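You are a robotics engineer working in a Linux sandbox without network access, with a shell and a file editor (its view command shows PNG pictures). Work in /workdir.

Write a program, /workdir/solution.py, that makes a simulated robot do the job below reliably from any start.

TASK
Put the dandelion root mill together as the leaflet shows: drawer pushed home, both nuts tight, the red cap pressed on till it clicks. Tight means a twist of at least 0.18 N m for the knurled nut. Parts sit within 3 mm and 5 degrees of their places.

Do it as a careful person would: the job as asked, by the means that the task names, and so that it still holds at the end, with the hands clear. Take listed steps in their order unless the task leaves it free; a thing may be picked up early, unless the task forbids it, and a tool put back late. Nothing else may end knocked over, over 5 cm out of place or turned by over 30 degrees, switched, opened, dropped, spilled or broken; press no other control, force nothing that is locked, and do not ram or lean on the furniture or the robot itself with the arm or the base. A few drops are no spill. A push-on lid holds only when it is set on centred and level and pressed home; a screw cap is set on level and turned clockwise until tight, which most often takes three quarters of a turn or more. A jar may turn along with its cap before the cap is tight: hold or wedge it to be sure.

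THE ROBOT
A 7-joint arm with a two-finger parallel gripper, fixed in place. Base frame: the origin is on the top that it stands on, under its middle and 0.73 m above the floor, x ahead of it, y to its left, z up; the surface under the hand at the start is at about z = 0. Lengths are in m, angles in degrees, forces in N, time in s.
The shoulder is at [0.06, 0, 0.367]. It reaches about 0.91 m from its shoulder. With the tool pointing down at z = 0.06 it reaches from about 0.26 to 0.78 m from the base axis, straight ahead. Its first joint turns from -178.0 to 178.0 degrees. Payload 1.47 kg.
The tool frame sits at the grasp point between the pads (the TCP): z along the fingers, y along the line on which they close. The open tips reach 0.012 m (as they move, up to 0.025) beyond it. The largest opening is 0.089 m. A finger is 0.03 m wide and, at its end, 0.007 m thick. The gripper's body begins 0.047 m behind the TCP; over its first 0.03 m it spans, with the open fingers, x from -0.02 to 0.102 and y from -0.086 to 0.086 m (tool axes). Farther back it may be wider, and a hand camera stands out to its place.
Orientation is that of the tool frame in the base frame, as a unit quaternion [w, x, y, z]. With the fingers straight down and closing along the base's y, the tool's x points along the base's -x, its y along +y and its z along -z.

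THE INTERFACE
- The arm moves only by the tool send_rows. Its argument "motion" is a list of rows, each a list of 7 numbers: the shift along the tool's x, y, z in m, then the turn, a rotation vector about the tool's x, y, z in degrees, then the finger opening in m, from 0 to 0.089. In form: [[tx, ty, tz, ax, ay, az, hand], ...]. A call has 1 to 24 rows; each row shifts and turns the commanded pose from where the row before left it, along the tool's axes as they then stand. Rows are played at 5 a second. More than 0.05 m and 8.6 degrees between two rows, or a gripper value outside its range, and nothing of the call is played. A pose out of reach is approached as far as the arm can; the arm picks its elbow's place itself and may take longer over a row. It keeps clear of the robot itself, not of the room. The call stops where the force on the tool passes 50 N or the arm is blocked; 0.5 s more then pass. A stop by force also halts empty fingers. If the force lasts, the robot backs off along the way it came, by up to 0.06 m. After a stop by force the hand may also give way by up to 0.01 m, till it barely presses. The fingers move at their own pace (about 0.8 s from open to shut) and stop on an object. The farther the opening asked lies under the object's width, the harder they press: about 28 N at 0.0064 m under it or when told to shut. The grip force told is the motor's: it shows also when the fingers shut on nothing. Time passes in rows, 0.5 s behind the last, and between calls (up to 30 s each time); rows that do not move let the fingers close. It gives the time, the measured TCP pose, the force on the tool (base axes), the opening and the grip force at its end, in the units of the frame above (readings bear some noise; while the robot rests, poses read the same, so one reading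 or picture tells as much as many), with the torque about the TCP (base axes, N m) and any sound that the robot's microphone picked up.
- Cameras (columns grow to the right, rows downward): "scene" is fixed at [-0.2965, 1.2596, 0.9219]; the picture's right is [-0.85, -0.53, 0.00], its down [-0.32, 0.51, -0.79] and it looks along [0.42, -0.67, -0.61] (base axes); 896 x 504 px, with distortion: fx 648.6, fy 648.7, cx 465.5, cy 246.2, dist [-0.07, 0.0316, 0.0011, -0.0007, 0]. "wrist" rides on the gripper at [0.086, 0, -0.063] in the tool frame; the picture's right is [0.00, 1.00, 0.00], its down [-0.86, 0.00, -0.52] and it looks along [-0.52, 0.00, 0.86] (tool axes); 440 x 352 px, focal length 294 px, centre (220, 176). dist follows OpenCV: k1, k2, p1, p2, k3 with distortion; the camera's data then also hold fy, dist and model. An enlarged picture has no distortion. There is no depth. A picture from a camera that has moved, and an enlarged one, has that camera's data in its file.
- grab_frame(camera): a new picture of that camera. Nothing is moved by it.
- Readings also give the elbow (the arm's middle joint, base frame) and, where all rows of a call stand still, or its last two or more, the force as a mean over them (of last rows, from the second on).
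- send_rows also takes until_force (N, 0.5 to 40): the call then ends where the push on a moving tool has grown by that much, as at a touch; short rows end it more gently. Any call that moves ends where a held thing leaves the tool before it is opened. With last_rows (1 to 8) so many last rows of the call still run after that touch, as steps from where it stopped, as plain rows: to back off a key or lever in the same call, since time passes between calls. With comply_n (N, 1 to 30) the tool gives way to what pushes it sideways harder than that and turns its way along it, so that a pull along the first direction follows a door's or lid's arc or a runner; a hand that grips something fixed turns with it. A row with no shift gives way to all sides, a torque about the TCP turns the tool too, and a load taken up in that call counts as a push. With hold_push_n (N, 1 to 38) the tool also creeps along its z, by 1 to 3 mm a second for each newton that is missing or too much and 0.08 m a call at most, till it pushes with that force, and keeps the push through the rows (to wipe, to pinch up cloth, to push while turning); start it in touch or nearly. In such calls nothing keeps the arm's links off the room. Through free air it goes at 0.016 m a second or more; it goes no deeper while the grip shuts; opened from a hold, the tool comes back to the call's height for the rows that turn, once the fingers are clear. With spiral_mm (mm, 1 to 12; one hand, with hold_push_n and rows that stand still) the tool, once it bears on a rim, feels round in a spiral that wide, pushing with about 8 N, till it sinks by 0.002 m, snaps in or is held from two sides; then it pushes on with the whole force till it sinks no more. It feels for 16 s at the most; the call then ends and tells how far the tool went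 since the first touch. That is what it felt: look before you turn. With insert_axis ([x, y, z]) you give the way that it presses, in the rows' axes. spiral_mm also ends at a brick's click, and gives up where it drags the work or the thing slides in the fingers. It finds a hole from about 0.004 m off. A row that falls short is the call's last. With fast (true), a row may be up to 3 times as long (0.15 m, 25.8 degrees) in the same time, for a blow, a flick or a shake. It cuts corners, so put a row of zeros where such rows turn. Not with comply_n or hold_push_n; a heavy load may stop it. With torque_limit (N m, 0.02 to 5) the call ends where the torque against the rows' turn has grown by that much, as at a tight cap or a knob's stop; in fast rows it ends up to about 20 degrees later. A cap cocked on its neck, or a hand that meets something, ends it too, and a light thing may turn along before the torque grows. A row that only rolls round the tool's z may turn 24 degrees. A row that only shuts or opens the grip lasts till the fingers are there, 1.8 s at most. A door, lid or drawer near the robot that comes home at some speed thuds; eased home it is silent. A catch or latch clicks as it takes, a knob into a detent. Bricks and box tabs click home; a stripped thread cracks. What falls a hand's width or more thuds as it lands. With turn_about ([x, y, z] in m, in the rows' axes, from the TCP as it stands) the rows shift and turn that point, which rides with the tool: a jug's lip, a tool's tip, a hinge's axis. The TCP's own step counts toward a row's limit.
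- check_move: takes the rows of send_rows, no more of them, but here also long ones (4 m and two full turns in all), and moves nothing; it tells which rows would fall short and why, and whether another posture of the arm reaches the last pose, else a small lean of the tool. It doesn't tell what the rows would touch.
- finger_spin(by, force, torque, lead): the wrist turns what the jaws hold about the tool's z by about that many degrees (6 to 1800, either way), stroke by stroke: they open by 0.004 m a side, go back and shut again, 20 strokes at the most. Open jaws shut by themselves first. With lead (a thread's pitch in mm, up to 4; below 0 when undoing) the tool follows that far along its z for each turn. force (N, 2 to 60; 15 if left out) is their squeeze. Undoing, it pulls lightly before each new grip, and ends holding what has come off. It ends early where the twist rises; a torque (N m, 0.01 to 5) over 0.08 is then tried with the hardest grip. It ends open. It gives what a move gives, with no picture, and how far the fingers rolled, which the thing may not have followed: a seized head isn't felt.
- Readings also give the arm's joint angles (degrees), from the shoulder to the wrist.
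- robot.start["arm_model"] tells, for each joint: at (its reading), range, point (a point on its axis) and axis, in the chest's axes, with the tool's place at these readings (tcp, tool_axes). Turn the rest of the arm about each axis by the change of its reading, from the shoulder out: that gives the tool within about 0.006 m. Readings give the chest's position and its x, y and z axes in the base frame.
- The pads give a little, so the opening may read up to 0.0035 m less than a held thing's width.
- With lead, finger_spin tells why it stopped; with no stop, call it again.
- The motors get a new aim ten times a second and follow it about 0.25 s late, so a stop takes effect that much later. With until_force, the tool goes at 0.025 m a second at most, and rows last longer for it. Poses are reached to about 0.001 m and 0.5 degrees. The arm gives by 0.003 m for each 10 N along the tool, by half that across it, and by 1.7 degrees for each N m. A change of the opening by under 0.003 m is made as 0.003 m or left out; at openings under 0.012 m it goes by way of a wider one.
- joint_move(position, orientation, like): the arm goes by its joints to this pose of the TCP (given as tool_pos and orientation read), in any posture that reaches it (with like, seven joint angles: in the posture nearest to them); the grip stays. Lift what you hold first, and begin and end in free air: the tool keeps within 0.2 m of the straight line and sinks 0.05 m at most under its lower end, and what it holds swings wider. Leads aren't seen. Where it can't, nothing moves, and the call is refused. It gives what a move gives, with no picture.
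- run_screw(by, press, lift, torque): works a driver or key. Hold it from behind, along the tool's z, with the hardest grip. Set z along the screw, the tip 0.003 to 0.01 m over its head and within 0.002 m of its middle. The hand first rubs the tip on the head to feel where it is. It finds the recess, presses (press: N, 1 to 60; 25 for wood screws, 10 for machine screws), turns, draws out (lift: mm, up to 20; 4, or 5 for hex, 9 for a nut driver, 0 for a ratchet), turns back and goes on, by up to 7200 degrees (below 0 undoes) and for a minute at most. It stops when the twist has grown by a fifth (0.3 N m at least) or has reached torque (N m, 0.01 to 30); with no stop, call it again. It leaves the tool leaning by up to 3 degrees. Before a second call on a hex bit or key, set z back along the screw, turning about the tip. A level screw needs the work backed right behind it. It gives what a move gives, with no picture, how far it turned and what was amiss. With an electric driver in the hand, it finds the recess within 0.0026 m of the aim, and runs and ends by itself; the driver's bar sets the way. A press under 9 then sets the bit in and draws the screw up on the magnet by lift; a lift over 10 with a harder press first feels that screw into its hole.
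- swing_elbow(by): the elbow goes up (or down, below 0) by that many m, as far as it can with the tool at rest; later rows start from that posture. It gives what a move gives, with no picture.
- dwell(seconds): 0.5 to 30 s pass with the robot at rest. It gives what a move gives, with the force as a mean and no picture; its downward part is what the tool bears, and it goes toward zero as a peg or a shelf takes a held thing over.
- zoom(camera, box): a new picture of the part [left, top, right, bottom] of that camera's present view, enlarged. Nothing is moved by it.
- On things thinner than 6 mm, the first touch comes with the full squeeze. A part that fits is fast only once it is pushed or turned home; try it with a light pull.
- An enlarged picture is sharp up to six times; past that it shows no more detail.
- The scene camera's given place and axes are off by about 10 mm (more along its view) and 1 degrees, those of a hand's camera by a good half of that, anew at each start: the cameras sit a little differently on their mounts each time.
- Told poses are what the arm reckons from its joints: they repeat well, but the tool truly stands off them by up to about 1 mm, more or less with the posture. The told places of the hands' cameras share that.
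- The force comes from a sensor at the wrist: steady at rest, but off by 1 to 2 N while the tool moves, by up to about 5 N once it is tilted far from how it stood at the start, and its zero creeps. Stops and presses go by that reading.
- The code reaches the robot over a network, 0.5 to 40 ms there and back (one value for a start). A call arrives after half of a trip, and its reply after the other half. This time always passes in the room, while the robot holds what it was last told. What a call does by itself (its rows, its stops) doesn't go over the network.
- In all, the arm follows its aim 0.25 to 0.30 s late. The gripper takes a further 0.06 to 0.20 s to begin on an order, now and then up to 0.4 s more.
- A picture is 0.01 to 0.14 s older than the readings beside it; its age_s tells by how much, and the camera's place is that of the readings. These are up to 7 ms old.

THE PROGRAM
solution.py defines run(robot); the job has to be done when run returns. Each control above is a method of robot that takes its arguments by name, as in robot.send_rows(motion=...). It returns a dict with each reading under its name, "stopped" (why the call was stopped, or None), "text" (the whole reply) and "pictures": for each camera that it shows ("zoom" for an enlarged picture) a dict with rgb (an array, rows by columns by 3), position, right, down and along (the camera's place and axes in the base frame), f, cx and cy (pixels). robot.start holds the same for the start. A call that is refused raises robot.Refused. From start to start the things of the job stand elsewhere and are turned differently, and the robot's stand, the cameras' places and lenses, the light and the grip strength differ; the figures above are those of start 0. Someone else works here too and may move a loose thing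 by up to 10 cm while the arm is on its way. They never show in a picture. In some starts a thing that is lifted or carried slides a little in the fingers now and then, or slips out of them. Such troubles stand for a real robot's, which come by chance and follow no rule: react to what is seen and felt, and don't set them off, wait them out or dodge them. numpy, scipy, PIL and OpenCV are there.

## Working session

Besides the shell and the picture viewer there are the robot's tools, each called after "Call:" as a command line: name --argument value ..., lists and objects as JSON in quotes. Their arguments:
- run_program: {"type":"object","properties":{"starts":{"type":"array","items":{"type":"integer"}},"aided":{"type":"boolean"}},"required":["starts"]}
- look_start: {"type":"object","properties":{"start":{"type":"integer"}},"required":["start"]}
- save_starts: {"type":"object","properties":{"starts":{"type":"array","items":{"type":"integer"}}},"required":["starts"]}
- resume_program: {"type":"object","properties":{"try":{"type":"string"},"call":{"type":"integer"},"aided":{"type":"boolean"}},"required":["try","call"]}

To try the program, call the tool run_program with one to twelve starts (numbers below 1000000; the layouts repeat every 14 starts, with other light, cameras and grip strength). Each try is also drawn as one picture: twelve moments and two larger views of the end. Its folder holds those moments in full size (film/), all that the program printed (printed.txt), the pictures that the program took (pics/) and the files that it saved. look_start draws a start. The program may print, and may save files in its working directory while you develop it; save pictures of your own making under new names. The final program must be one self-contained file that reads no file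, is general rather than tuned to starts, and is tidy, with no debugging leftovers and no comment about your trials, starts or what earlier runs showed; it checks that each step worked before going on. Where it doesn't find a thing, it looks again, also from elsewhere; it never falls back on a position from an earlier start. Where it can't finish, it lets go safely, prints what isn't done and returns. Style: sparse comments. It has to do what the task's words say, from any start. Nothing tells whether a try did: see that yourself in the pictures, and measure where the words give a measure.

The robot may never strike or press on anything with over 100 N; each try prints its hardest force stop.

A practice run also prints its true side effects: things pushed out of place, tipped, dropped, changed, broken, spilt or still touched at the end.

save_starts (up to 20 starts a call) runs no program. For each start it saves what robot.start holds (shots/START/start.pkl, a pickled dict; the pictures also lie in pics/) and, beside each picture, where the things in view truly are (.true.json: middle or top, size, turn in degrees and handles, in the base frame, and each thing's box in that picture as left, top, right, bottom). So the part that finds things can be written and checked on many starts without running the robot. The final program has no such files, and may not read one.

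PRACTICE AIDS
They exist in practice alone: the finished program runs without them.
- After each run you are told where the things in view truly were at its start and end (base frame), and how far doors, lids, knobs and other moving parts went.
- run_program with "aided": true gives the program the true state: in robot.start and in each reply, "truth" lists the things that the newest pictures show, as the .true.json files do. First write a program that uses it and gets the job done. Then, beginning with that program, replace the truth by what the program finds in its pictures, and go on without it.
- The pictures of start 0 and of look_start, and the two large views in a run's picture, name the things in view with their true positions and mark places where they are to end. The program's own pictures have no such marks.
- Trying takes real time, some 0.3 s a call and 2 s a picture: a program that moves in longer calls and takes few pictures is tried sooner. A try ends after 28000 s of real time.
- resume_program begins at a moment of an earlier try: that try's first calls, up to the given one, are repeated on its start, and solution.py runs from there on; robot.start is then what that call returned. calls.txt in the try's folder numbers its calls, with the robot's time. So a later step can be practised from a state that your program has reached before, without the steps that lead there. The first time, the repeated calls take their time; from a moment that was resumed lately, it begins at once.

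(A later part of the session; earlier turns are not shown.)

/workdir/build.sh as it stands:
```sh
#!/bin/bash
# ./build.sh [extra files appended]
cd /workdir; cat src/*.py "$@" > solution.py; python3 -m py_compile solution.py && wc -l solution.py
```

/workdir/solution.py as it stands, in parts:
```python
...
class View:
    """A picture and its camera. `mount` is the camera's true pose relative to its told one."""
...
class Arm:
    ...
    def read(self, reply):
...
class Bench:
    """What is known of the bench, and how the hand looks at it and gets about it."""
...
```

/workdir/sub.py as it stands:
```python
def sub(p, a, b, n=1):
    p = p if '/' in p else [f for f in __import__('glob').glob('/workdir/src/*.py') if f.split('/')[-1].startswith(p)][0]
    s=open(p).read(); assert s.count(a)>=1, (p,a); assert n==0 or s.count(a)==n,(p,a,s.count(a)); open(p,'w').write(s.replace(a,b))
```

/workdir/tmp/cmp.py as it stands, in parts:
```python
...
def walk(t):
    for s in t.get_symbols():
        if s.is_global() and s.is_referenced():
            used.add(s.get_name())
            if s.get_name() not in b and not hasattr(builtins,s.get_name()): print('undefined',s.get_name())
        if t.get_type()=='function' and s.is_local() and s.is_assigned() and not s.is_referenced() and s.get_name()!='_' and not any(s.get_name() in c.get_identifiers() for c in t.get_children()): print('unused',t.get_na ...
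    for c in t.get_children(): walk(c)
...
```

View /workdir/runs/046_start100/film.png

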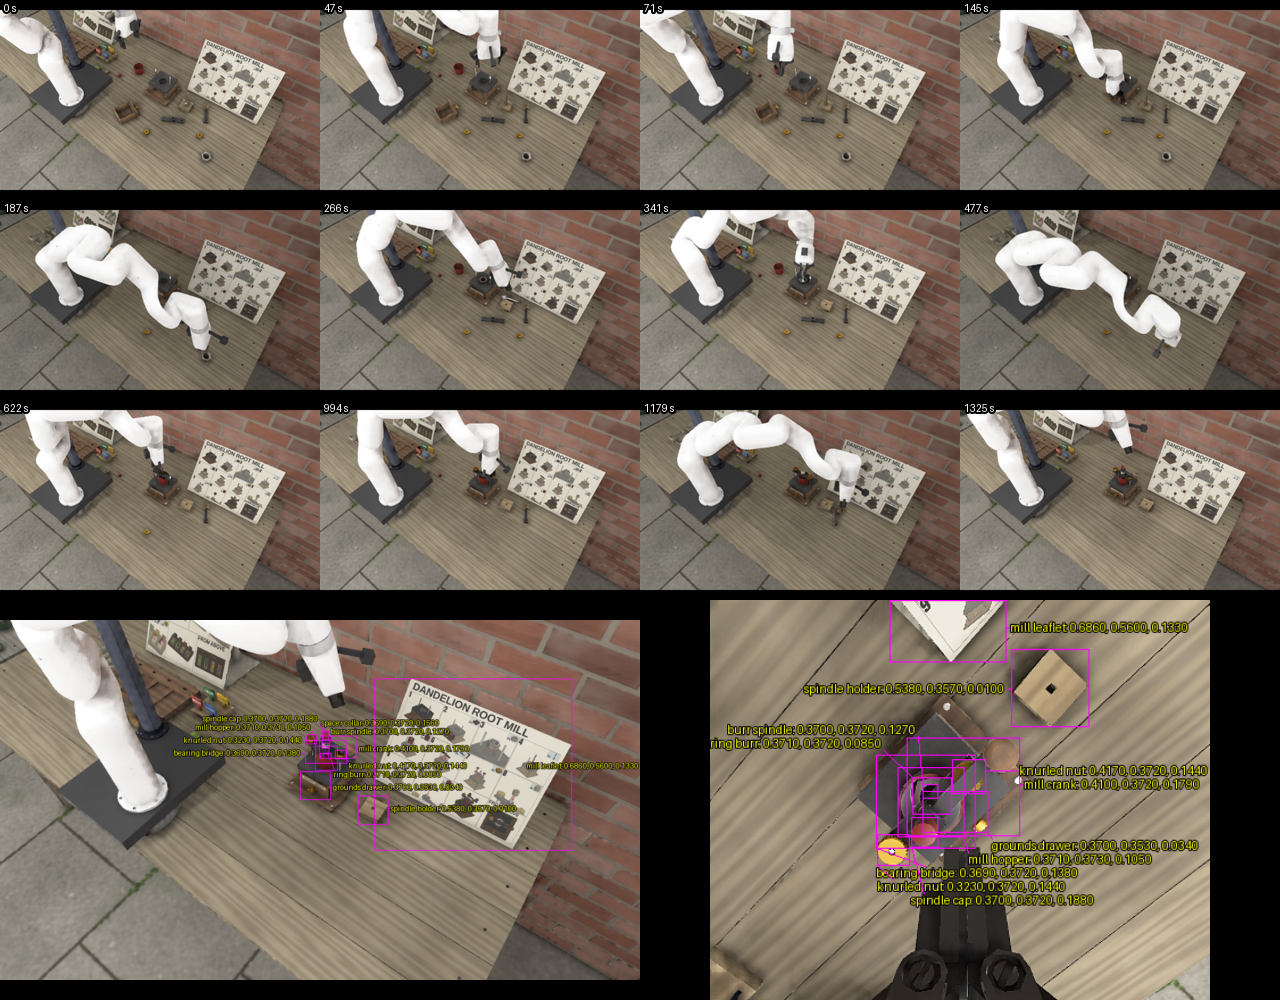

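```bash
cd /workdir && ./build.sh && awk 'length > 120' solution.py | wc -l && grep -nE "open\(|pickle|truth|\.load|imwrite|\.save|TODO|debug|start[0-9]|trial|run [0-9]" solution.py; grep -n "print(" solution.py; python3 -m pyflakes solution.py 2>&1 | head; cp solution.py tmp/final_candidate1.py; cat src/a_geom.py
```

```text
1913 solution.py
0
1905:                print(f"{self.todo[0][0]}: {trouble}")
1909:        print("Not done: " + "; ".join(name for name, _ in self.todo) if self.todo else "The mill is put together.")
python3.13: No module named pyflakes
"""Puts the dandelion root mill together in the order of its leaflet.

Every thing is found by fitting a solid model to the edges in the cameras' pictures.
Lengths are in mm, angles in degrees, forces in N; poses are 4 x 4 matrices in the base frame.
"""
from contextlib import suppress
from functools import lru_cache
from operator import itemgetter

import cv2
import numpy as np
from scipy.spatial.transform import Rotation

# ---------------------------------------------------------------- geometry

UP = np.array([0.0, 0.0, 1.0])
FAR = 1e5


def rotation(vector):
    return Rotation.from_rotvec(np.asarray(vector, float), degrees=True).as_matrix()


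def rotvec(matrix):
    return Rotation.from_matrix(matrix[:3, :3]).as_rotvec(degrees=True)


def frame(position=(0, 0, 0), turn=(0, 0, 0)):
    pose = np.eye(4)
    pose[:3, :3] = turn if np.ndim(turn) == 2 else rotation(turn)
    pose[:3, 3] = position
    return pose


def at(x=0.0, y=0.0, z=0.0, yaw=0.0):
    return frame((x, y, z), (0, 0, yaw))


def inverse(pose):
    return frame(-pose[:3, :3].T @ pose[:3, 3], pose[:3, :3].T)


def apply(pose, points):
    return np.asarray(points, float) @ pose[:3, :3].T + pose[:3, 3]


def shifted(pose, by):
    return frame(by) @ pose


def raised(pose, by):
    return shifted(pose, (0, 0, by))


def unit(vector):
    vector = np.asarray(vector, float)
    return vector / (np.linalg.norm(vector, axis=-1, keepdims=True) + 1e-12)


def wrap(angle, period=360.0):
    return (angle + period / 2) % period - period / 2


def azimuth(vector):
    return float(np.degrees(np.arctan2(vector[1], vector[0])))


def heading(angle):
    return np.array([np.cos(np.radians(angle)), np.sin(np.radians(angle)), 0.0])


def yaw_of(pose):
    return azimuth(pose[:3, 0])


def lean_of(pose):
    return float(np.degrees(np.arccos(np.clip(pose[2, 2], -1, 1))))


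def upright(pose, z=0.0):
    return at(*pose[:2, 3], z, yaw_of(pose))


def apart(a, b):
    return float(np.linalg.norm(a[:3, 3] - b[:3, 3]))


def tool_down(position, side, pitch=0.0):
    """Fingers down with the camera toward the azimuth `side`; a positive pitch turns them away from it."""
    return at(*position, side) @ frame(turn=(180, 0, 0)) @ frame(turn=(0, -pitch, 0))


# ---------------------------------------------------------------- solids

class Prism:
    """A convex polygon, counter-clockwise, drawn out from z0 to z1."""

    def __init__(self, corners, z0, z1, pose=None, rims=(0, 1)):
        self.corners, self.z, self.rims = np.array(corners, float), (z0, z1), rims
        self.pose = np.eye(4) if pose is None else pose
        self.back = inverse(self.pose)
        self.sides = np.roll(self.corners, -1, 0) - self.corners
        self.normals = unit(self.sides)[:, ::-1] * (1, -1)
        self.offsets = (self.normals * self.corners).sum(1)

    def distance(self, points):
        p = apply(self.back, points)
        across = (p[..., :2] @ self.normals.T - self.offsets).max(-1)
        return np.maximum(across, np.maximum(self.z[0] - p[..., 2], p[..., 2] - self.z[1]))

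    def edges(self, eye, step):
        lines = [((*c, self.z[k]), (*(c + s), self.z[k])) for k in self.rims for c, s in zip(self.corners, self.sides)]
        if eye is not None and len(self.rims) == 2:
            lines += [((*c, self.z[0]), (*c, self.z[1])) for c in self.corners]
        return sample_lines(lines, step, self.pose)


class Round:
    """A cylinder or cone frustum about z."""

    def __init__(self, radius, z0, z1, pose=None, rims=(0, 1), top_radius=None, flanks=True):
        self.r = (radius, radius if top_radius is None else top_radius)
        self.z, self.rims, self.flanks = (z0, z1), rims, flanks
        self.pose = np.eye(4) if pose is None else pose
        self.back = inverse(self.pose)

    def distance(self, points):
        p = apply(self.back, points)
        across = np.hypot(p[..., 0], p[..., 1]) - np.interp(p[..., 2], self.z, self.r)
        return np.maximum(across, np.maximum(self.z[0] - p[..., 2], p[..., 2] - self.z[1]))

    def edges(self, eye, step):
        lines = []
        for k in self.rims:
            count = max(10, int(2 * np.pi * self.r[k] / step))
            half = np.pi / count
            a = np.arange(count + 1) * 2 * half
            ring = np.c_[np.cos(a), np.sin(a)] * self.r[k] / np.cos(half)
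            lines += [((*p, self.z[k]), (*q, self.z[k])) for p, q in zip(ring, ring[1:])]
        if eye is not None and self.flanks:
            e = apply(self.back, eye)
            slope = (self.r[1] - self.r[0]) / (self.z[1] - self.z[0])
            grazing = (self.r[0] + slope * (e[2] - self.z[0])) / max(np.hypot(e[0], e[1]), 1e-6)
            for sign in (-1, 1) if abs(grazing) < 0.9 else ():
                d = heading(azimuth(e) + sign * np.degrees(np.arccos(grazing)))
                lines.append((d * self.r[0] + UP * self.z[0], d * self.r[1] + UP * self.z[1]))
        return sample_lines(lines, step, self.pose)


class Board:
    """A box with rounded edges, which show only where they form its outline."""

    def __init__(self, x0, x1, y0, y1, z0, z1, rounding=1.5):
        self.sharp, self.r = box(x0, x1, y0, y1, z0, z1), rounding
        self.centre = np.array([x0 + x1, y0 + y1, z0 + z1]) / 2
        self.core = np.abs([x1 - x0, y1 - y0, z1 - z0]) / 2 - rounding

    def distance(self, points):
        q = np.abs(points - self.centre) - self.core
        return np.linalg.norm(np.maximum(q, 0), axis=-1) + np.minimum(q.max(-1), 0) - self.r

    def edges(self, eye, step):
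        if np.linalg.norm(eye) > FAR / 2:
            return self.sharp.edges(eye, step)
        lines = []
        for k in range(3):
            along, b, c = np.roll(np.eye(3), -k, 0)
            for out in (b + c, b - c, c - b, -b - c):
                middle = self.centre + out * self.core
                normal = unit(np.cross(along, eye - middle))
                normal *= np.sign(normal @ out)
                if (normal * out).min() > -1e-6:
                    lines.append([middle + self.r * normal + end * along * self.core for end in (-1, 1)])
        return sample_lines(lines, step, np.eye(4))


def sample_lines(lines, step, pose):
    if not lines:
        return np.zeros((0, 3)), np.zeros((0, 3))
    start, end = np.array(lines, float).transpose(1, 0, 2)
    counts = np.maximum(1, (np.linalg.norm(end - start, axis=1) / step - 0.2).astype(int))
    which = np.repeat(np.arange(len(lines)), counts)
    share = (np.arange(len(which)) - (np.cumsum(counts) - counts)[which] + 0.5) / counts[which]
    points = start[which] + (end - start)[which] * share[:, None]
    return apply(pose, points), unit(end - start)[which] @ pose[:3, :3].T


def box(x0, x1, y0, y1, z0, z1, **options):
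    return Prism([(x0, y0), (x1, y0), (x1, y1), (x0, y1)], z0, z1, **options)


def square(width, z0, z1, **options):
    return box(-width / 2, width / 2, -width / 2, width / 2, z0, z1, **options)


def hexagon(flats, z0, z1, **options):
    return Prism([heading(30 + 60 * k)[:2] * flats / np.sqrt(3) for k in range(6)], z0, z1, **options)


class Model:
    """Solids less holes, with the spacing at which its edges are sampled."""

    def __init__(self, solids, holes=(), step=2.0):
        self.solids, self.holes, self.step = list(solids), list(holes), step
        self.cloud = np.vstack([s.edges(np.array([FAR, 0, FAR]), 2.5 * step)[0] for s in self.solids])
        self.middle = (self.cloud.min(0) + self.cloud.max(0)) / 2
        self.radius = np.linalg.norm(self.cloud - self.middle, axis=1).max()

    def distance(self, points):
        d = np.min([s.distance(points) for s in self.solids], 0)
        for hole in self.holes:
            d = np.maximum(d, -hole.distance(points))
        return d

    def blocks(self, points, eye):
        """Tells which of the points this model hides from the eye."""
        rays = unit(eye - points)
        nearest = ((self.middle - points) * rays).sum(1)
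        depth = np.maximum(0.8, nearest - self.radius)
        end = np.minimum(np.linalg.norm(eye - points, axis=1), nearest + self.radius)
        passing = np.linalg.norm(points + rays * nearest[:, None] - self.middle, axis=1)
        live, hidden = np.flatnonzero((passing < self.radius) & (depth < end)), np.zeros(len(points), bool)
        while len(live):
            d = self.distance(points[live] + rays[live] * depth[live, None])
            hidden[live] = d < -0.1
            depth[live] += np.maximum(d * 0.9, 0.8)
            live = live[~hidden[live] & (depth[live] < end[live])]
        return hidden

    def edges(self, eye=None):
        """Points and tangents of the edges, only the visible ones where an eye is given."""
        found = [s.edges(eye, self.step) for s in self.solids] + [h.edges(None, self.step) for h in self.holes]
        points, tangents = (np.vstack(v) for v in zip(*found))
        keep = self.distance(points) > -0.1
        for hole in self.holes:
            keep &= hole.distance(points) > -0.1
        points, tangents = points[keep], tangents[keep]
        if eye is None:
            return points, tangents
        seen = ~self.blocks(points, eye)
        return points[seen], tangents[seen]


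class Turned(Model):
    """A model as it lies in another frame."""

    def __init__(self, model, pose):
        self.model, self.pose, self.back = model, pose, inverse(pose)
        self.cloud, self.middle, self.radius = apply(pose, model.cloud), apply(pose, model.middle), model.radius

    def distance(self, points):
        return self.model.distance(apply(self.back, points))

    def edges(self, eye):
        points, tangents = self.model.edges(apply(self.back, eye))
        return apply(self.pose, points), tangents @ self.pose[:3, :3].T


def clearance(a, pose_a, b, pose_b):
    """A lower bound of the distance between two models, below zero where they overlap."""
    between = inverse(pose_b) @ pose_a
    rough = np.linalg.norm(apply(between, a.middle) - b.middle) - a.radius - b.radius
    if rough > 40:
        return rough
    return min(b.distance(apply(between, a.cloud)).min(), a.distance(apply(inverse(between), b.cloud)).min())


def overlap(a, pose_a, b, pose_b):
    """Tells whether two models stand in each other."""
    between = np.linalg.norm(apply(pose_a, a.middle) - apply(pose_b, b.middle))
    return between < 10 or clearance(a, raised(pose_a, 1), b, pose_b) < -4
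```

```bash
cd /workdir && cat src/c_vision.py src/d_arm.py
```

```text
# ---------------------------------------------------------------- pictures

class View:
    """A picture and its camera. `mount` is the camera's true pose relative to its told one."""

    def __init__(self, picture, mount=None, screens=()):
        rgb = np.asarray(picture["rgb"], np.float32)
        self.f, self.centre = picture["f"], np.array([picture["cx"], picture["cy"]])
        if picture.get("dist") is not None:
            lens = np.array([[self.f, 0, self.centre[0]], [0, picture["fy"], self.centre[1]], [0, 0, 1]])
            ideal = np.array([[self.f, 0, self.centre[0]], [0, self.f, self.centre[1]], [0, 0, 1]])
            rgb = cv2.undistort(rgb, lens, np.array(picture["dist"], float), None, ideal)
        self.picture, self.image = picture, cv2.GaussianBlur(rgb, (0, 0), 0.6) + 20
        self.size = np.array(rgb.shape[1::-1])
        axes = np.array([picture["right"], picture["down"], picture["along"]]).T
        self.told = frame(np.array(picture["position"]) * 1000, Rotation.from_matrix(axes).as_matrix())
        self.mount = np.eye(4) if mount is None else mount
        self.screens = list(screens)

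    @property
    def pose(self):
        return self.told @ self.mount

    @property
    def eye(self):
        return self.pose[:3, 3]

    def project(self, points, pose=None):
        local = apply(inverse(self.pose if pose is None else pose), points)
        return local[..., :2] / np.maximum(local[..., 2:], 1.0) * self.f + self.centre - 0.5

    def holds(self, pixels, margin=2):
        return ((pixels >= margin) & (pixels <= self.size - 1 - margin)).all(-1)

    def shows(self, points, others=()):
        seen = self.holds(self.project(points))
        for model, pose in [*self.screens, *others]:
            if seen.any():
                back = inverse(pose)
                seen[seen] = ~model.blocks(apply(back, points[seen]), apply(back, self.eye))
        return seen

    def sample(self, pixels):
        maps = np.ascontiguousarray(pixels, np.float32).reshape(len(pixels), -1, 2)
        values = cv2.remap(self.image, maps, None, cv2.INTER_LINEAR, borderMode=cv2.BORDER_REPLICATE)
        return values.reshape(*pixels.shape[:-1], 3)


class Trace:
    """The visible edges of one model in one view, and where the picture has edges near them."""

    def __init__(self, view, model, pose, others=()):
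        self.view = view
        points, tangents = model.edges(apply(inverse(pose), view.eye))
        seen = view.shows(apply(pose, points), others)
        self.points, self.tangents, self.share = points[seen], tangents[seen], seen.mean()

    def match(self, pose, reach):
        view, world = self.view, apply(pose, self.points)
        pixels = view.project(world)
        along = unit(view.project(apply(pose, self.points + 0.1 * self.tangents)) - pixels)
        self.normals = along[:, ::-1] * (1, -1)
        self.grain = np.linalg.norm(world - view.eye, axis=1).mean() / view.f
        self.reach = max(reach, 2 * self.grain)
        span = np.ceil(self.reach / self.grain) + 2
        steps = np.arange(-span, span + 0.1, 0.5)
        lines = pixels[:, None] + steps[None, :, None] * self.normals[:, None]
        strips = [view.sample(lines + k * along[:, None]) for k in (-1.5, 0, 1.5)]
        profile = np.mean(strips, 0)
        across = np.linalg.norm(profile[:, 2:] - profile[:, :-2], axis=2)
        lengthwise = np.linalg.norm(strips[2] - strips[0], axis=2)[:, 2:-2] / 3
        before, here, after = across[:, :-2], across[:, 1:-1], across[:, 2:]
        contrast = here / profile[:, 2:-2].mean(2)
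        peak = (here >= before) & (here > after) & (contrast > 0.015) & (here > 2 * lengthwise)
        peak &= view.holds(lines[:, 2:-2], 1)
        offsets = steps[2:-2] + 0.25 * (before - after) / np.minimum(before - 2 * here + after, -1e-6)
        merit = peak * contrast / (contrast + 0.08) * np.exp(-(offsets * self.grain / self.reach) ** 2)
        best = (np.arange(len(pixels)), merit.argmax(1))
        self.strength = peak[best] * contrast[best] / (contrast[best] + 0.05)
        self.targets = pixels + np.where(peak[best], offsets[best], 0)[:, None] * self.normals

    def errors(self, pose, camera=None):
        pixels = self.view.project(apply(pose, self.points), camera)
        return ((pixels - self.targets) * self.normals).sum(1) * self.grain

    def agrees(self, pose):
        return (self.strength > 0.3) & (np.abs(self.errors(pose)) < max(0.8 * self.grain, 0.35))


def solve(residuals, traces, x, spreads):
    """One robust Gauss-Newton round from x; `spreads` tells how far each unknown is likely to lie from zero."""
    weights = np.concatenate([t.strength * 20 / (len(t.points) + 40) / (0.05 + 0.2 * t.grain) ** 2 for t in traces])
    widths = np.concatenate([np.full(len(t.points), 0.6 * t.reach) for t in traces])
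    base, prior = residuals(x), 1 / np.square(spreads)
    jacobian = np.array([residuals(x + 0.01 * d) - base for d in np.eye(len(x))]).T / 0.01
    step = np.zeros(len(x))
    for _ in range(8):
        w = weights / (1 + ((base + jacobian @ step) / widths) ** 2) ** 2
        normal = jacobian.T @ (jacobian * w[:, None]) + np.diag(prior)
        step = -np.linalg.solve(normal, jacobian.T @ (w * base) + prior * x)
    return x + step


def agreement(traces, pose):
    return float(np.concatenate([t.agrees(pose) for t in traces]).mean())


SHARE = itemgetter(1)


def crosswise(step):
    return [(0, 0), (-step, 0), (step, 0), (0, -step), (0, step)]


def fit(model, pose, views, reach=4.0, spreads=FLAT, others=(), about=None):
    """Moves a model onto the pictures' edges; gives its pose and the share of its edges that were met.

    `spreads` holds its freedom to shift and to turn, in the frame `about` (its own by default).
    """
    about = pose if about is None else about
    local = inverse(about) @ pose

    def moved(d):
        return about @ frame(d[:3], d[3:]) @ local

    x, traces = np.zeros(6), []
    for k, r in enumerate([reach, reach] + [r for r in (12, 8, 5, 3, 2, 1.2, 0.8, 0.6) if r < reach]):
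        if k % 3 == 0:
            traces = [t for t in (Trace(v, model, moved(x), others) for v in views) if len(t.points) > 8]
        if not traces:
            return pose, 0.0
        for t in traces:
            t.match(moved(x), r)
        x = solve(lambda d: np.concatenate([t.errors(moved(d)) for t in traces]), traces, x, spreads)
    return moved(x), agreement(traces, moved(x))


def fit_mount(mill, sightings, mount):
    """Fits the mill and the hand camera's mounting together; `mount` is changed in place.

    sightings: views, each with the mill's pose as fitted to it alone.
    """
    x, spreads = np.zeros(12), (30, 30, 1, FIXED, FIXED, 20, 8, 8, 20, 1, 1, 1)
    for reach in (1.5, 1.5, 1.2, 0.8, 0.6):
        traces = [Trace(view, IRONWORK, pose) for view, pose in sightings]
        for t, (_, pose) in zip(traces, sightings):
            t.match(pose, reach)

        def residuals(d):
            moved, offset = mill @ frame(d[:3], d[3:6]), frame(d[6:9], d[9:])
            return np.concatenate([t.errors(moved, t.view.told @ offset) for t in traces])

        for width in (50, 10, 3, reach):
            for t in traces:
                t.reach = width
            x = solve(residuals, traces, x, spreads)
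        mount[:] = frame(x[6:9], x[9:])
        sightings = [(view, mill @ frame(x[:3], x[3:6])) for view, _ in sightings]
    return sightings[0][1], agreement(traces, sightings[0][1])


# ---------------------------------------------------------------- searching

CELL = 1.5


def likeness(colour, rgb, bench):
    """How well colours suit a named one, from 0 to 1. They are judged against the bench's, whatever the light."""
    c = np.log(rgb / bench)
    light, red, yellow = c.mean(-1), c[..., 0] - c[..., 1], c[..., 1] - c[..., 2]
    margin = {
        "red": lambda: np.minimum((red - 0.12) / 0.04, (0.1 - yellow) / 0.04),
        "brown": lambda: np.minimum((-0.2 - light) / 0.08, (red - 0.01) / 0.02),
        "cherry": lambda: np.minimum((red - 0.05) / 0.02, (0.1 - yellow) / 0.04),
        "pine": lambda: np.minimum((red + yellow - 0.03) / 0.03, (light + 0.45) / 0.08),
        "iron": lambda: np.minimum((-0.06 - red - yellow) / 0.03, (0.2 - light) / 0.08),
        "pale": lambda: np.minimum((-0.03 - red - yellow) / 0.03, (light + 0.05) / 0.1),
        "steel": lambda: (-0.03 - red - yellow) / 0.03,
        "brass": lambda: np.maximum((yellow - 0.17) / 0.05, (light - 0.35) / 0.08),
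    }[colour]()
    return 1 / (1 + np.exp(-np.clip(margin, -20, 20)))


class Plan:
    """A view laid flat at any height, over a square of the bench."""

    def __init__(self, view, middle, half):
        self.view = view
        ticks = np.arange(-half, half + CELL, CELL)
        grid = np.stack(np.meshgrid(middle[0] + ticks, middle[1] + ticks), -1).astype(np.float32)
        inside = view.holds(view.project(np.dstack([grid, np.full(grid.shape[:2], 30.0)])), -10)
        rows, columns = np.flatnonzero(inside.any(1)), np.flatnonzero(inside.any(0))
        self.grid = grid[rows[0]:rows[-1] + 1, columns[0]:columns[-1] + 1] if inside.sum() > 100 else None

    def layer(self, z, skip):
        """The colours, and the edges' directions as doubled angles, at every skip-th cell."""
        pixels = self.view.project(np.dstack([self.grid, np.full(self.grid.shape[:2], float(z))]))
        rgb = self.view.sample(pixels)
        smooth = cv2.GaussianBlur(np.log(rgb), (0, 0), 0.6)
        gx, gy = (cv2.Sobel(smooth, cv2.CV_32F, *d, scale=1 / 8) for d in ((1, 0), (0, 1)))
        field = np.dstack([(gy * gy - gx * gx).sum(2), -2 * (gx * gy).sum(2)])
        field *= (self.view.holds(pixels) / ((gx * gx + gy * gy).sum(2) + 0.06 ** 2))[..., None]
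        field = cv2.GaussianBlur(field.astype(np.float32), (0, 0), 0.3 + 0.4 * skip)
        return rgb[::skip, ::skip], field[::skip, ::skip].copy()


def correlate(image, points, values, skip):
    cells = np.round(points[:, :2] / (CELL * skip)).astype(int)
    half = np.abs(cells).max()
    kernel = np.zeros((2 * half + 1,) * 2, np.float32)
    np.add.at(kernel, (cells[:, 1] + half, cells[:, 0] + half), values)
    return cv2.filter2D(np.asarray(image, np.float32), -1, kernel, borderType=cv2.BORDER_CONSTANT)


def search(kind, plan, bench=None, count=3, yaws=None, floor=0.0):
    """The poses where a kind's outline and colour match a plan best."""
    if plan.grid is None:
        return []
    skip = 2 if kind.model.radius > 45 else 1
    grid, middle = plan.grid[::skip, ::skip], kind.model.middle * (1, 1, 0)
    if yaws is None:
        yaws = np.arange(0, kind.period, 5 * (3 - skip)) if kind.period else [0]
    total = sum(len(points) for _, points, _ in kind.outline)
    fields = [plan.layer(floor + z, skip)[1] for z, _, _ in kind.outline]
    if kind.paint:
        spots = np.array(kind.paint[1], float) - middle
        painted = likeness(kind.paint[0], plan.layer(floor + round(spots[:, 2].mean()), skip)[0], bench)
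    best, best_yaw = np.zeros(grid.shape[:2]), np.zeros(grid.shape[:2])
    for yaw in yaws:
        score = 0
        for field, (_, points, tangents) in zip(fields, kind.outline):
            turned = apply(at(yaw=yaw), points - middle)
            doubled = 2 * (np.arctan2(tangents[:, 1], tangents[:, 0]) + np.radians(yaw))
            score += correlate(field[..., 0], turned, np.cos(doubled) / total, skip)
            score += correlate(field[..., 1], turned, np.sin(doubled) / total, skip)
        if kind.paint:
            score *= correlate(painted, apply(at(yaw=yaw), spots), 1 / len(spots), skip)
        best_yaw[score > best] = yaw
        best = np.maximum(best, score)
    poses = []
    while len(poses) < count and best.max() > 0.06:
        cell = np.unravel_index(best.argmax(), best.shape)
        poses.append(at(*grid[cell], floor, best_yaw[cell]) @ frame(-middle))
        best[np.linalg.norm(grid - grid[cell], axis=2) < 0.6 * kind.model.radius + 6] = 0
    return poses


def rate(kind, pose, view, bench, others):
    """Fits a guess in one view; gives its merit and pose. The merit is None where the view shows too little of it."""
    if Trace(view, kind.model, pose, others).share < 0.6:
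        return None, pose
    pose, share = fit(kind.model, pose, [view], 3, kind.freedom, others)
    spots = apply(pose, kind.paint[1])
    spots = spots[view.shows(spots, others)]
    painted = likeness(kind.paint[0], view.sample(view.project(spots)), bench).mean() if len(spots) else 0.5
    return float(share * (0.4 + 0.6 * painted)), pose


def sightings_of(kind, plans, bench, others):
    """The places where a kind may stand, best first, each with its mean merit in the views that show it."""
    found, middle = [], np.mean(kind.paint[1], 0)
    turns = [frame(middle, (0, 0, yaw)) @ frame(-middle) for yaw in kind.mistakes]
    for plan in plans:
        for guess in [g @ turn for g in search(kind, plan, bench) for turn in turns]:
            if any(apart(guess, pose) < 6 and merit > 0.55 for merit, pose in found):
                continue
            if any(overlap(kind.model, guess, *other) for other in others):
                continue
            merit, guess = rate(kind, guess, plan.view, bench, others)
            if merit and merit > 0.3:
                rated = [rate(kind, guess, p.view, bench, others)[0] for p in plans if p is not plan]
                found.append((float(np.mean([merit] + [m for m in rated if m is not None])), guess))
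    return sorted(found, key=lambda f: -f[0])


LOOSE = (30, 30, 10, 1.5, 1.5, 20)


def find_mill(view, middle, half, yaws=None):
    """The best fit of the mill in one view, with its share of met edges. The camera's told height may be far off."""
    plan = Plan(view, middle, half)
    guesses = [pose for floor in (-20, 0, 20) for pose in search(MILL, plan, None, 1 if yaws else 2, yaws, floor)]
    fits = [fit(MILL.model, pose @ at(yaw=yaw), [view], 6, LOOSE) for pose in guesses for yaw in (0, 90, 180, 270)]
    return max(fits, key=SHARE, default=(None, 0.0))


def find_leaflet(view, mill):
    """The white board that leans behind the mill: where the inside of its border is brightest against the outside."""
    slant = unit([0, 145, 265])
    border = [((x, h), (0, k)) for x in np.linspace(-180, 180, 7) for h, k in ((0, -1), (302, 1))]
    border += [((k * 210, h), (k, 0)) for h in np.linspace(30, 270, 6) for k in (-1, 1)]
    bands = np.array([[(x + s * dx) * heading(0) + (h + s * dh) * slant for (x, h), (dx, dh) in border]
                      for s in (-14, 14)])
    pale = np.log(cv2.dilate(view.image.min(2), np.ones((3, 3))))
    places = apply(upright(mill, mill[2, 3]), [(x, y, 0) for x in range(-480, 481, 10) for y in range(20, 261, 10)])
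    best = (0.0, mill)
    for yaw in yaw_of(mill) + np.arange(-24, 25, 3):
        pixels = view.project(places[:, None, None] + apply(at(yaw=yaw), bands))
        columns, rows = np.clip(pixels, 0, view.size - 1).astype(int).transpose(3, 0, 1, 2)
        steps = np.minimum(pale[rows, columns][:, 0] - pale[rows, columns][:, 1], 0.35) * view.holds(pixels).all(1)
        k = steps.mean(1).argmax()
        best = max(best, (steps[k].mean(), at(*places[k], yaw)), key=itemgetter(0))
    return fit(LEAFLET, best[1], [view], 15, (30, 30, FIXED, FIXED, FIXED, 10))[0] if best[0] > 0.2 else None

# ---------------------------------------------------------------- the arm

OPEN = 89.0


class Kinematics:
    """The arm's chain, solved with the elbow up."""

    def __init__(self, start):
        model = start["arm_model"]
        chest = frame(np.array(start["chest position"]) * 1000)
        self.zero = np.array(model["at"])
        self.points = apply(chest, np.array(model["point"]) * 1000)
        self.axes = unit(model["axis"])
        tool_axes = Rotation.from_matrix(np.array(model["tool_axes"]).T).as_matrix()
        self.tool = chest @ frame(np.array(model["tcp"]) * 1000, tool_axes)
        self.hub = self.points[0] * (1, 1, 0)

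    def forward(self, joints):
        pose, points, axes = np.eye(4), [], []
        turns = Rotation.from_rotvec(self.axes * (joints - self.zero)[:, None], degrees=True).as_matrix()
        for point, axis, turn in zip(self.points, self.axes, turns):
            points.append(apply(pose, point))
            axes.append(pose[:3, :3] @ axis)
            pose = pose @ frame(point - turn @ point, turn)
        return pose @ self.tool, np.array(points), np.array(axes)

    def bearing(self, point):
        return azimuth(point - self.hub)

    def roll(self, pose):
        """About what the last joint reads at this pose."""
        return wrap(self.bearing(pose[:3, 3]) - azimuth(np.cross(UP, pose[:3, 1])))

    def solve(self, pose):
        """Joint angles for a pose, or None where they would lie near a limit."""
        joints = np.array([self.bearing(pose[:3, 3]), 20.0, 0, 105, 0, 55, self.roll(pose)])
        free = [0, 1, 3, 4, 5, 6]
        for _ in range(25):
            tool, points, axes = self.forward(joints)
            error = np.r_[pose[:3, 3] - tool[:3, 3], np.radians(rotvec(pose @ inverse(tool))) * 300]
            if np.abs(error).max() < 0.5:
                usable = 36 < joints[3] < 175 and -80 < joints[5] < 150 and abs(joints[6]) < 150
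                return joints if usable and joints[1] < 110 and abs(joints[4]) < 80 else None
            jacobian = np.c_[np.cross(axes, tool[:3, 3] - points), axes * 300][free].T
            step = np.degrees(np.linalg.solve(jacobian.T @ jacobian + 30 * np.eye(6), jacobian.T @ error))
            joints[free] += step * min(1.0, 25 / np.abs(step).max())
        return None


class Arm:
    """Turns poses in the base frame into the robot's rows and keeps its last readings."""

    def __init__(self, robot):
        self.robot = robot
        self.chain = Kinematics(robot.start)
        self.opening, self.clicks = OPEN, 0
        self.read(robot.start)
        self.aim = self.pose

    def read(self, reply):
        w, x, y, z = reply["orientation"]
        self.pose = frame(np.array(reply["tool_pos"]) * 1000, Rotation.from_quat([x, y, z, w]).as_matrix())
        self.force, self.torque = np.array(reply["ft_force"]), np.array(reply["ft_torque"])
        self.gap, self.grip = reply["finger_gap"] * 1000, reply["finger_force"]
        self.joints = np.array(reply["joint angles"])
        self.stopped, self.text = reply["stopped"], reply["text"]
        sounds = [line for line in self.text.splitlines() if line.startswith("heard")]
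        self.clicks += any("click" in sound or "snap" in sound for sound in sounds)

    def follow(self, poses, step=40.0, turn=8.0, **options):
        """Goes through the poses in straight lines; tells whether it got to the end without a stop."""
        rows, last = [], self.aim
        for pose in poses:
            way, swing = pose[:3, 3] - last[:3, 3], rotvec(inverse(last) @ pose)
            count = int(np.ceil(max(np.linalg.norm(way) / step, np.linalg.norm(swing) / turn, 1e-6)))
            for k in range(count):
                axes = last[:3, :3] @ rotation(swing * k / count)
                rows.append([*(way @ axes / count / 1000), *(swing / count)])
            last = pose
        for k in range(0, len(rows), 24):
            self.send(rows[k:k + 24], **options)
            if self.stopped:
                return False
        arrived = apart(self.pose, last) < 5 and np.linalg.norm(rotvec(inverse(last) @ self.pose)) < 3
        self.aim = self.pose if not arrived and "out of reach" in self.text else last
        return arrived

    def send(self, rows, **options):
        motion = [[float(v) for v in (*row, self.opening / 1000)] for row in rows]
        self.read(self.robot.send_rows(motion=motion, **options))
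        if self.stopped or "hold_push_n" in options:
            self.aim = self.pose

    def move(self, pose, **options):
        return self.follow([pose], **options)

    def dwell(self):
        self.read(self.robot.dwell(seconds=0.5))

    def rest(self):
        """Lets the arm settle in free air; later moves count from where it then stands."""
        self.dwell()
        self.aim = self.pose

    def lift_elbow(self):
        if abs(self.joints[2]) > 20 and self.joints[1] > 10:
            self.read(self.robot.swing_elbow(by=0.3))

    def fingers(self, opening):
        self.opening = float(np.clip(opening, 0, OPEN))
        self.send([[0] * 6])

    def feel_round(self):
        """Pushes straight down in a small spiral till what it holds sinks in."""
        self.send([[0] * 6], hold_push_n=9, spiral_mm=4, insert_axis=[float(v) for v in -UP @ self.aim[:3, :3]])

    def spin(self, by, torque):
        """Screws down what stands between the fingers; tells whether the twist rose to the torque."""
        self.read(self.robot.finger_spin(by=float(by), force=15, torque=torque, lead=float(np.sign(by))))
        self.aim, self.opening, tight = self.pose, self.gap, "rose to the torque" in self.text
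        # A stroke may end with the wrist at its stop.
        if abs(self.joints[6]) > 130:
            self.move(self.aim @ at(yaw=-70 * np.sign(self.joints[6])), turn=12)
            self.rest()
        return tight

    def swing(self, pose):
        """Goes to a pose in free air by the joints, into the elbow-up posture."""
        x, y, z, w = Rotation.from_matrix(pose[:3, :3]).as_quat()
        self.read(self.robot.joint_move(position=[float(v) for v in pose[:3, 3] / 1000],
                                        orientation=[float(v) for v in (w, x, y, z)],
                                        like=[float(v) for v in self.chain.solve(pose)]))
        self.aim = self.pose

    def drawn_in(self, pose, least=380):
        """A pose high up and within easy reach, at the same bearing, with the fingers down."""
        out, roll = pose[:3, 3] - self.chain.hub, np.clip(self.chain.roll(pose), -120, 120)
        place = self.chain.hub + heading(azimuth(out)) * np.clip(np.hypot(*out[:2]), least, 470) + UP * 340
        return tool_down(place, azimuth(out) - roll)

    def arc(self, start, end):
        """Poses from start to end round the arm's foot, such that the last joint stays in its range."""
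        ends = []
        for pose in (start, end):
            out = pose[:3, 3] - self.chain.hub
            bearing, roll = self.chain.bearing(pose[:3, 3]), self.chain.roll(pose)
            lean = rotvec(inverse(tool_down(pose[:3, 3], bearing - roll)) @ pose)
            ends.append(np.r_[np.hypot(out[0], out[1]), out[2], bearing, roll, lean])
        turned = abs((ends[1] - ends[0])[2] - (ends[1] - ends[0])[3])
        count = int(max(apart(start, end) / 36, turned / 7, np.linalg.norm((ends[1] - ends[0])[4:]) / 7)) + 1
        return [tool_down(self.chain.hub + heading(v[2]) * v[0] + UP * v[1], v[2] - v[3]) @ frame(turn=v[4:])
                for v in np.linspace(*ends, count + 1)[1:]]
```

```bash
cd /workdir && cat > tmp/dead.py <<'P'
import ast, collections
t = ast.parse(open('solution.py').read())
loads = collections.Counter(); stores = collections.Counter(); defs = []
nl = collections.Counter(); ns = collections.Counter()
for n in ast.walk(t):
    if isinstance(n, ast.Attribute):
        (loads if isinstance(n.ctx, ast.Load) else stores)[n.attr] += 1
    if isinstance(n, ast.Name):
        (nl if isinstance(n.ctx, ast.Load) else ns)[n.id] += 1
    if isinstance(n, (ast.FunctionDef, ast.ClassDef)): defs.append(n.name)
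print('attrs never read', [a for a in stores if not loads[a]])
print('defs never used', [d for d in defs if not loads[d] and not nl[d] and not d.startswith('__')])
print('names never read', [a for a in ns if not nl[a]])
for f in ast.walk(t):
    if isinstance(f, ast.FunctionDef):
        used = {n.id for n in ast.walk(f) if isinstance(n, ast.Name) and isinstance(n.ctx, ast.Load)}
        for a in f.args.args:
            if a.arg not in used and a.arg != 'self': print('unused arg', f.name, a.arg)
        for n in ast.walk(f):
            if isinstance(n, ast.Name) and isinstance(n.ctx, ast.Store) and n.id not in used and n.id != '_': print('unused local', f.name, n.id)
P
./py tmp/dead.py; grep -nE "\.picture\b[^(]|\.torque|\.grip\b|\.leaflet\b" src/*.py; grep -nE "\.picture\b[^(]|\.torque|\.grip\b|\.leaflet\b" tmp/log.py | cut -c1-150; sed -n 80,140p tmp/log.py
```

```text
attrs never read ['weight', 'leaflet', 'torque', 'grip']
defs never used ['run']
names never read ['freedom', '_']
src/c_vision.py:14:        self.picture, self.image = picture, cv2.GaussianBlur(rgb, (0, 0), 0.6) + 20
src/d_arm.py:64:        self.force, self.torque = np.array(reply["ft_force"]), np.array(reply["ft_torque"])
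src/d_arm.py:65:        self.gap, self.grip = reply["finger_gap"] * 1000, reply["finger_force"]
src/e_bench.py:244:        self.leaflet = pose
59:            _BEST[key] = dict(n=key, who=who, pic=dict(views[0].picture), mount=views[0].mount.copy(), before=_BEST.get(key, dict(before=pose))['be
78:_wrap(Assembly, 'mosaic', lambda s, a, r, st: _PICS.append(dict(n=_S['n'], pic=dict(r.picture), tool=s.arm.pose, gap=s.arm.gap)), 0)
def _state(A):
    ix = {id(t): k for k, t in enumerate(A.things)}; f = lambda t: None if t is None else ix[id(t)]
    return dict(left=len(A.todo), mount=A.mount.copy(), lens=A.lens, leaflet=getattr(A, 'leaflet', None), colour=A.colour, held=f(A.held), hold=A.hold, width=A.width,
                aim=A.arm.aim, opening=A.arm.opening, clicks=A.arm.clicks, tip=A.tip, cbc=A.clicks_before_cap, nut_tools={f(k): v for k, v in A.nut_tools.items()},
                things=[dict(place=t.place, base=f(t.base), rider=f(t.rider), fitted=t.fitted, misses=t.misses, near=t.near, fall=([t.kind.part] + t.kind.part.falls).index(t.kind)) for t in A.things],
                start={k: v for k, v in _S['start'].items() if k in ('arm_model', 'chest position')})
def _restore(A, s):
    g = lambda k: None if k is None else A.things[k]
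    A.todo = A.todo[-s['left']:]; A.mount[:] = s['mount']; A.lens = s['lens']; A.colour = s['colour']
    A.held, A.hold, A.width = g(s['held']), s['hold'], s['width']; A.arm.aim, A.arm.opening, A.arm.clicks = s['aim'], s['opening'], s['clicks']
    A.tip, A.clicks_before_cap = s['tip'], s['cbc']
    A.nut_tools = {g(k): v for k, v in s['nut_tools'].items()}
    for t, d in zip(A.things, s['things']):
        t.place, t.base, t.rider, t.fitted, t.misses, t.near = d['place'], g(d['base']), g(d['rider']), d['fitted'], d['misses'], d['near']
        t.kind = ([t.kind.part] + t.kind.part.falls)[d.get('fall', 0)]
    A.place_leaflet(s['leaflet'])
def _marked(name, f):
    def g():
        _STATES[_S['n']] = _pk.loads(_pk.dumps(_state(_S['A']))); _log(f"== {name} (t={_S.get('t') or 0:.0f} real={_time.time() - _S['t0']:.0f})")
        try: f()
        except Trouble: raise
        except Exception: _log(_tb.format_exc()); raise
    return g
_init = Assembly.__init__
def _i(self, robot):
    _init(self, robot); _S['A'] = self
    if _RESUME: _restore(self, _RESUME)
    self.todo = [(n, _marked(n, f)) for n, f in self.todo]
Assembly.__init__ = _i
_t0 = Trouble.__init__
def _t(self, *a):
    _log('TROUBLE', a[0]); _t0(self, *a)
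Trouble.__init__ = _t
_run = run
_RESUME = _RESUMES = None
def run(robot):
    global _RESUME
    if _RESUMES: _RESUME = min(_RESUMES, key=lambda s: np.linalg.norm(s['aim'][:3, 3] - np.array(robot.start['tool_pos']) * 1000))
    _S['t0'] = _time.time(); spy = _Spy(robot)
    if _RESUME:
        spy.start = dict(robot.start, **_RESUME['start']); _S['n'] = _RESUME['n']
        if 'wrist' not in spy.start.get('pictures', {}): spy.start['pictures'] = spy.grab_frame(camera='wrist')['pictures']
    _S['start'] = spy.start
    try:
        _run(spy)
    except Exception:
        _log(_tb.format_exc()); print(_tb.format_exc()[-600:])
    finally:
        A = _S['A']
        _pk.dump(dict(pics=list(_BEST.values()), mill=A.mill.pose, mount=A.mount, states=_STATES, extra=_PICS), open('log.pkl', 'wb'))
        _log('end t', _S.get('t'), 'real', round(_time.time() - _S['t0']), 'MB', __import__('resource').getrusage(0).ru_maxrss // 1024)
_fo = Arm.follow
def _fo2(self, poses, *a, **k):
    if k.get('until_force') == 10: _log('NOTFREE', len(poses), _sys._getframe(2).f_code.co_name, _sys._getframe(3).f_code.co_name)
    return _fo(self, poses, *a, **k)
Arm.follow = _fo2
```

```bash
cd /workdir && cat > tmp/ed.py <<'P'
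from sub import sub
sub('c', "self.picture, self.image = picture, cv2.GaussianBlur(rgb, (0, 0), 0.6) + 20", "self.image = cv2.GaussianBlur(rgb, (0, 0), 0.6) + 20")
sub('d', """        self.force, self.torque = np.array(reply["ft_force"]), np.array(reply["ft_torque"])
        self.gap, self.grip = reply["finger_gap"] * 1000, reply["finger_force"]
""", """        self.force, self.gap = np.array(reply["ft_force"]), reply["finger_gap"] * 1000
""")
sub('e', "        self.leaflet = pose\n", "")
P
./py tmp/ed.py
cat >> tmp/log.py <<'P'
_vi = View.__init__
def _vi2(self, picture, *a, **k):
    _vi(self, picture, *a, **k); self.picture = picture
View.__init__ = _vi2
_pl = Bench.place_leaflet
def _pl2(self, pose):
    _pl(self, pose); self.leaflet = pose
Bench.place_leaflet = _pl2
P
./build.sh && ./py tmp/dead.py && md5sum solution.py && cp solution.py tmp/final_candidate2.py
```

```text
1911 solution.py
attrs never read ['weight']
defs never used ['run']
names never read ['freedom', '_']
811b3d96f5e968392d83c4b963873efd  solution.py
```

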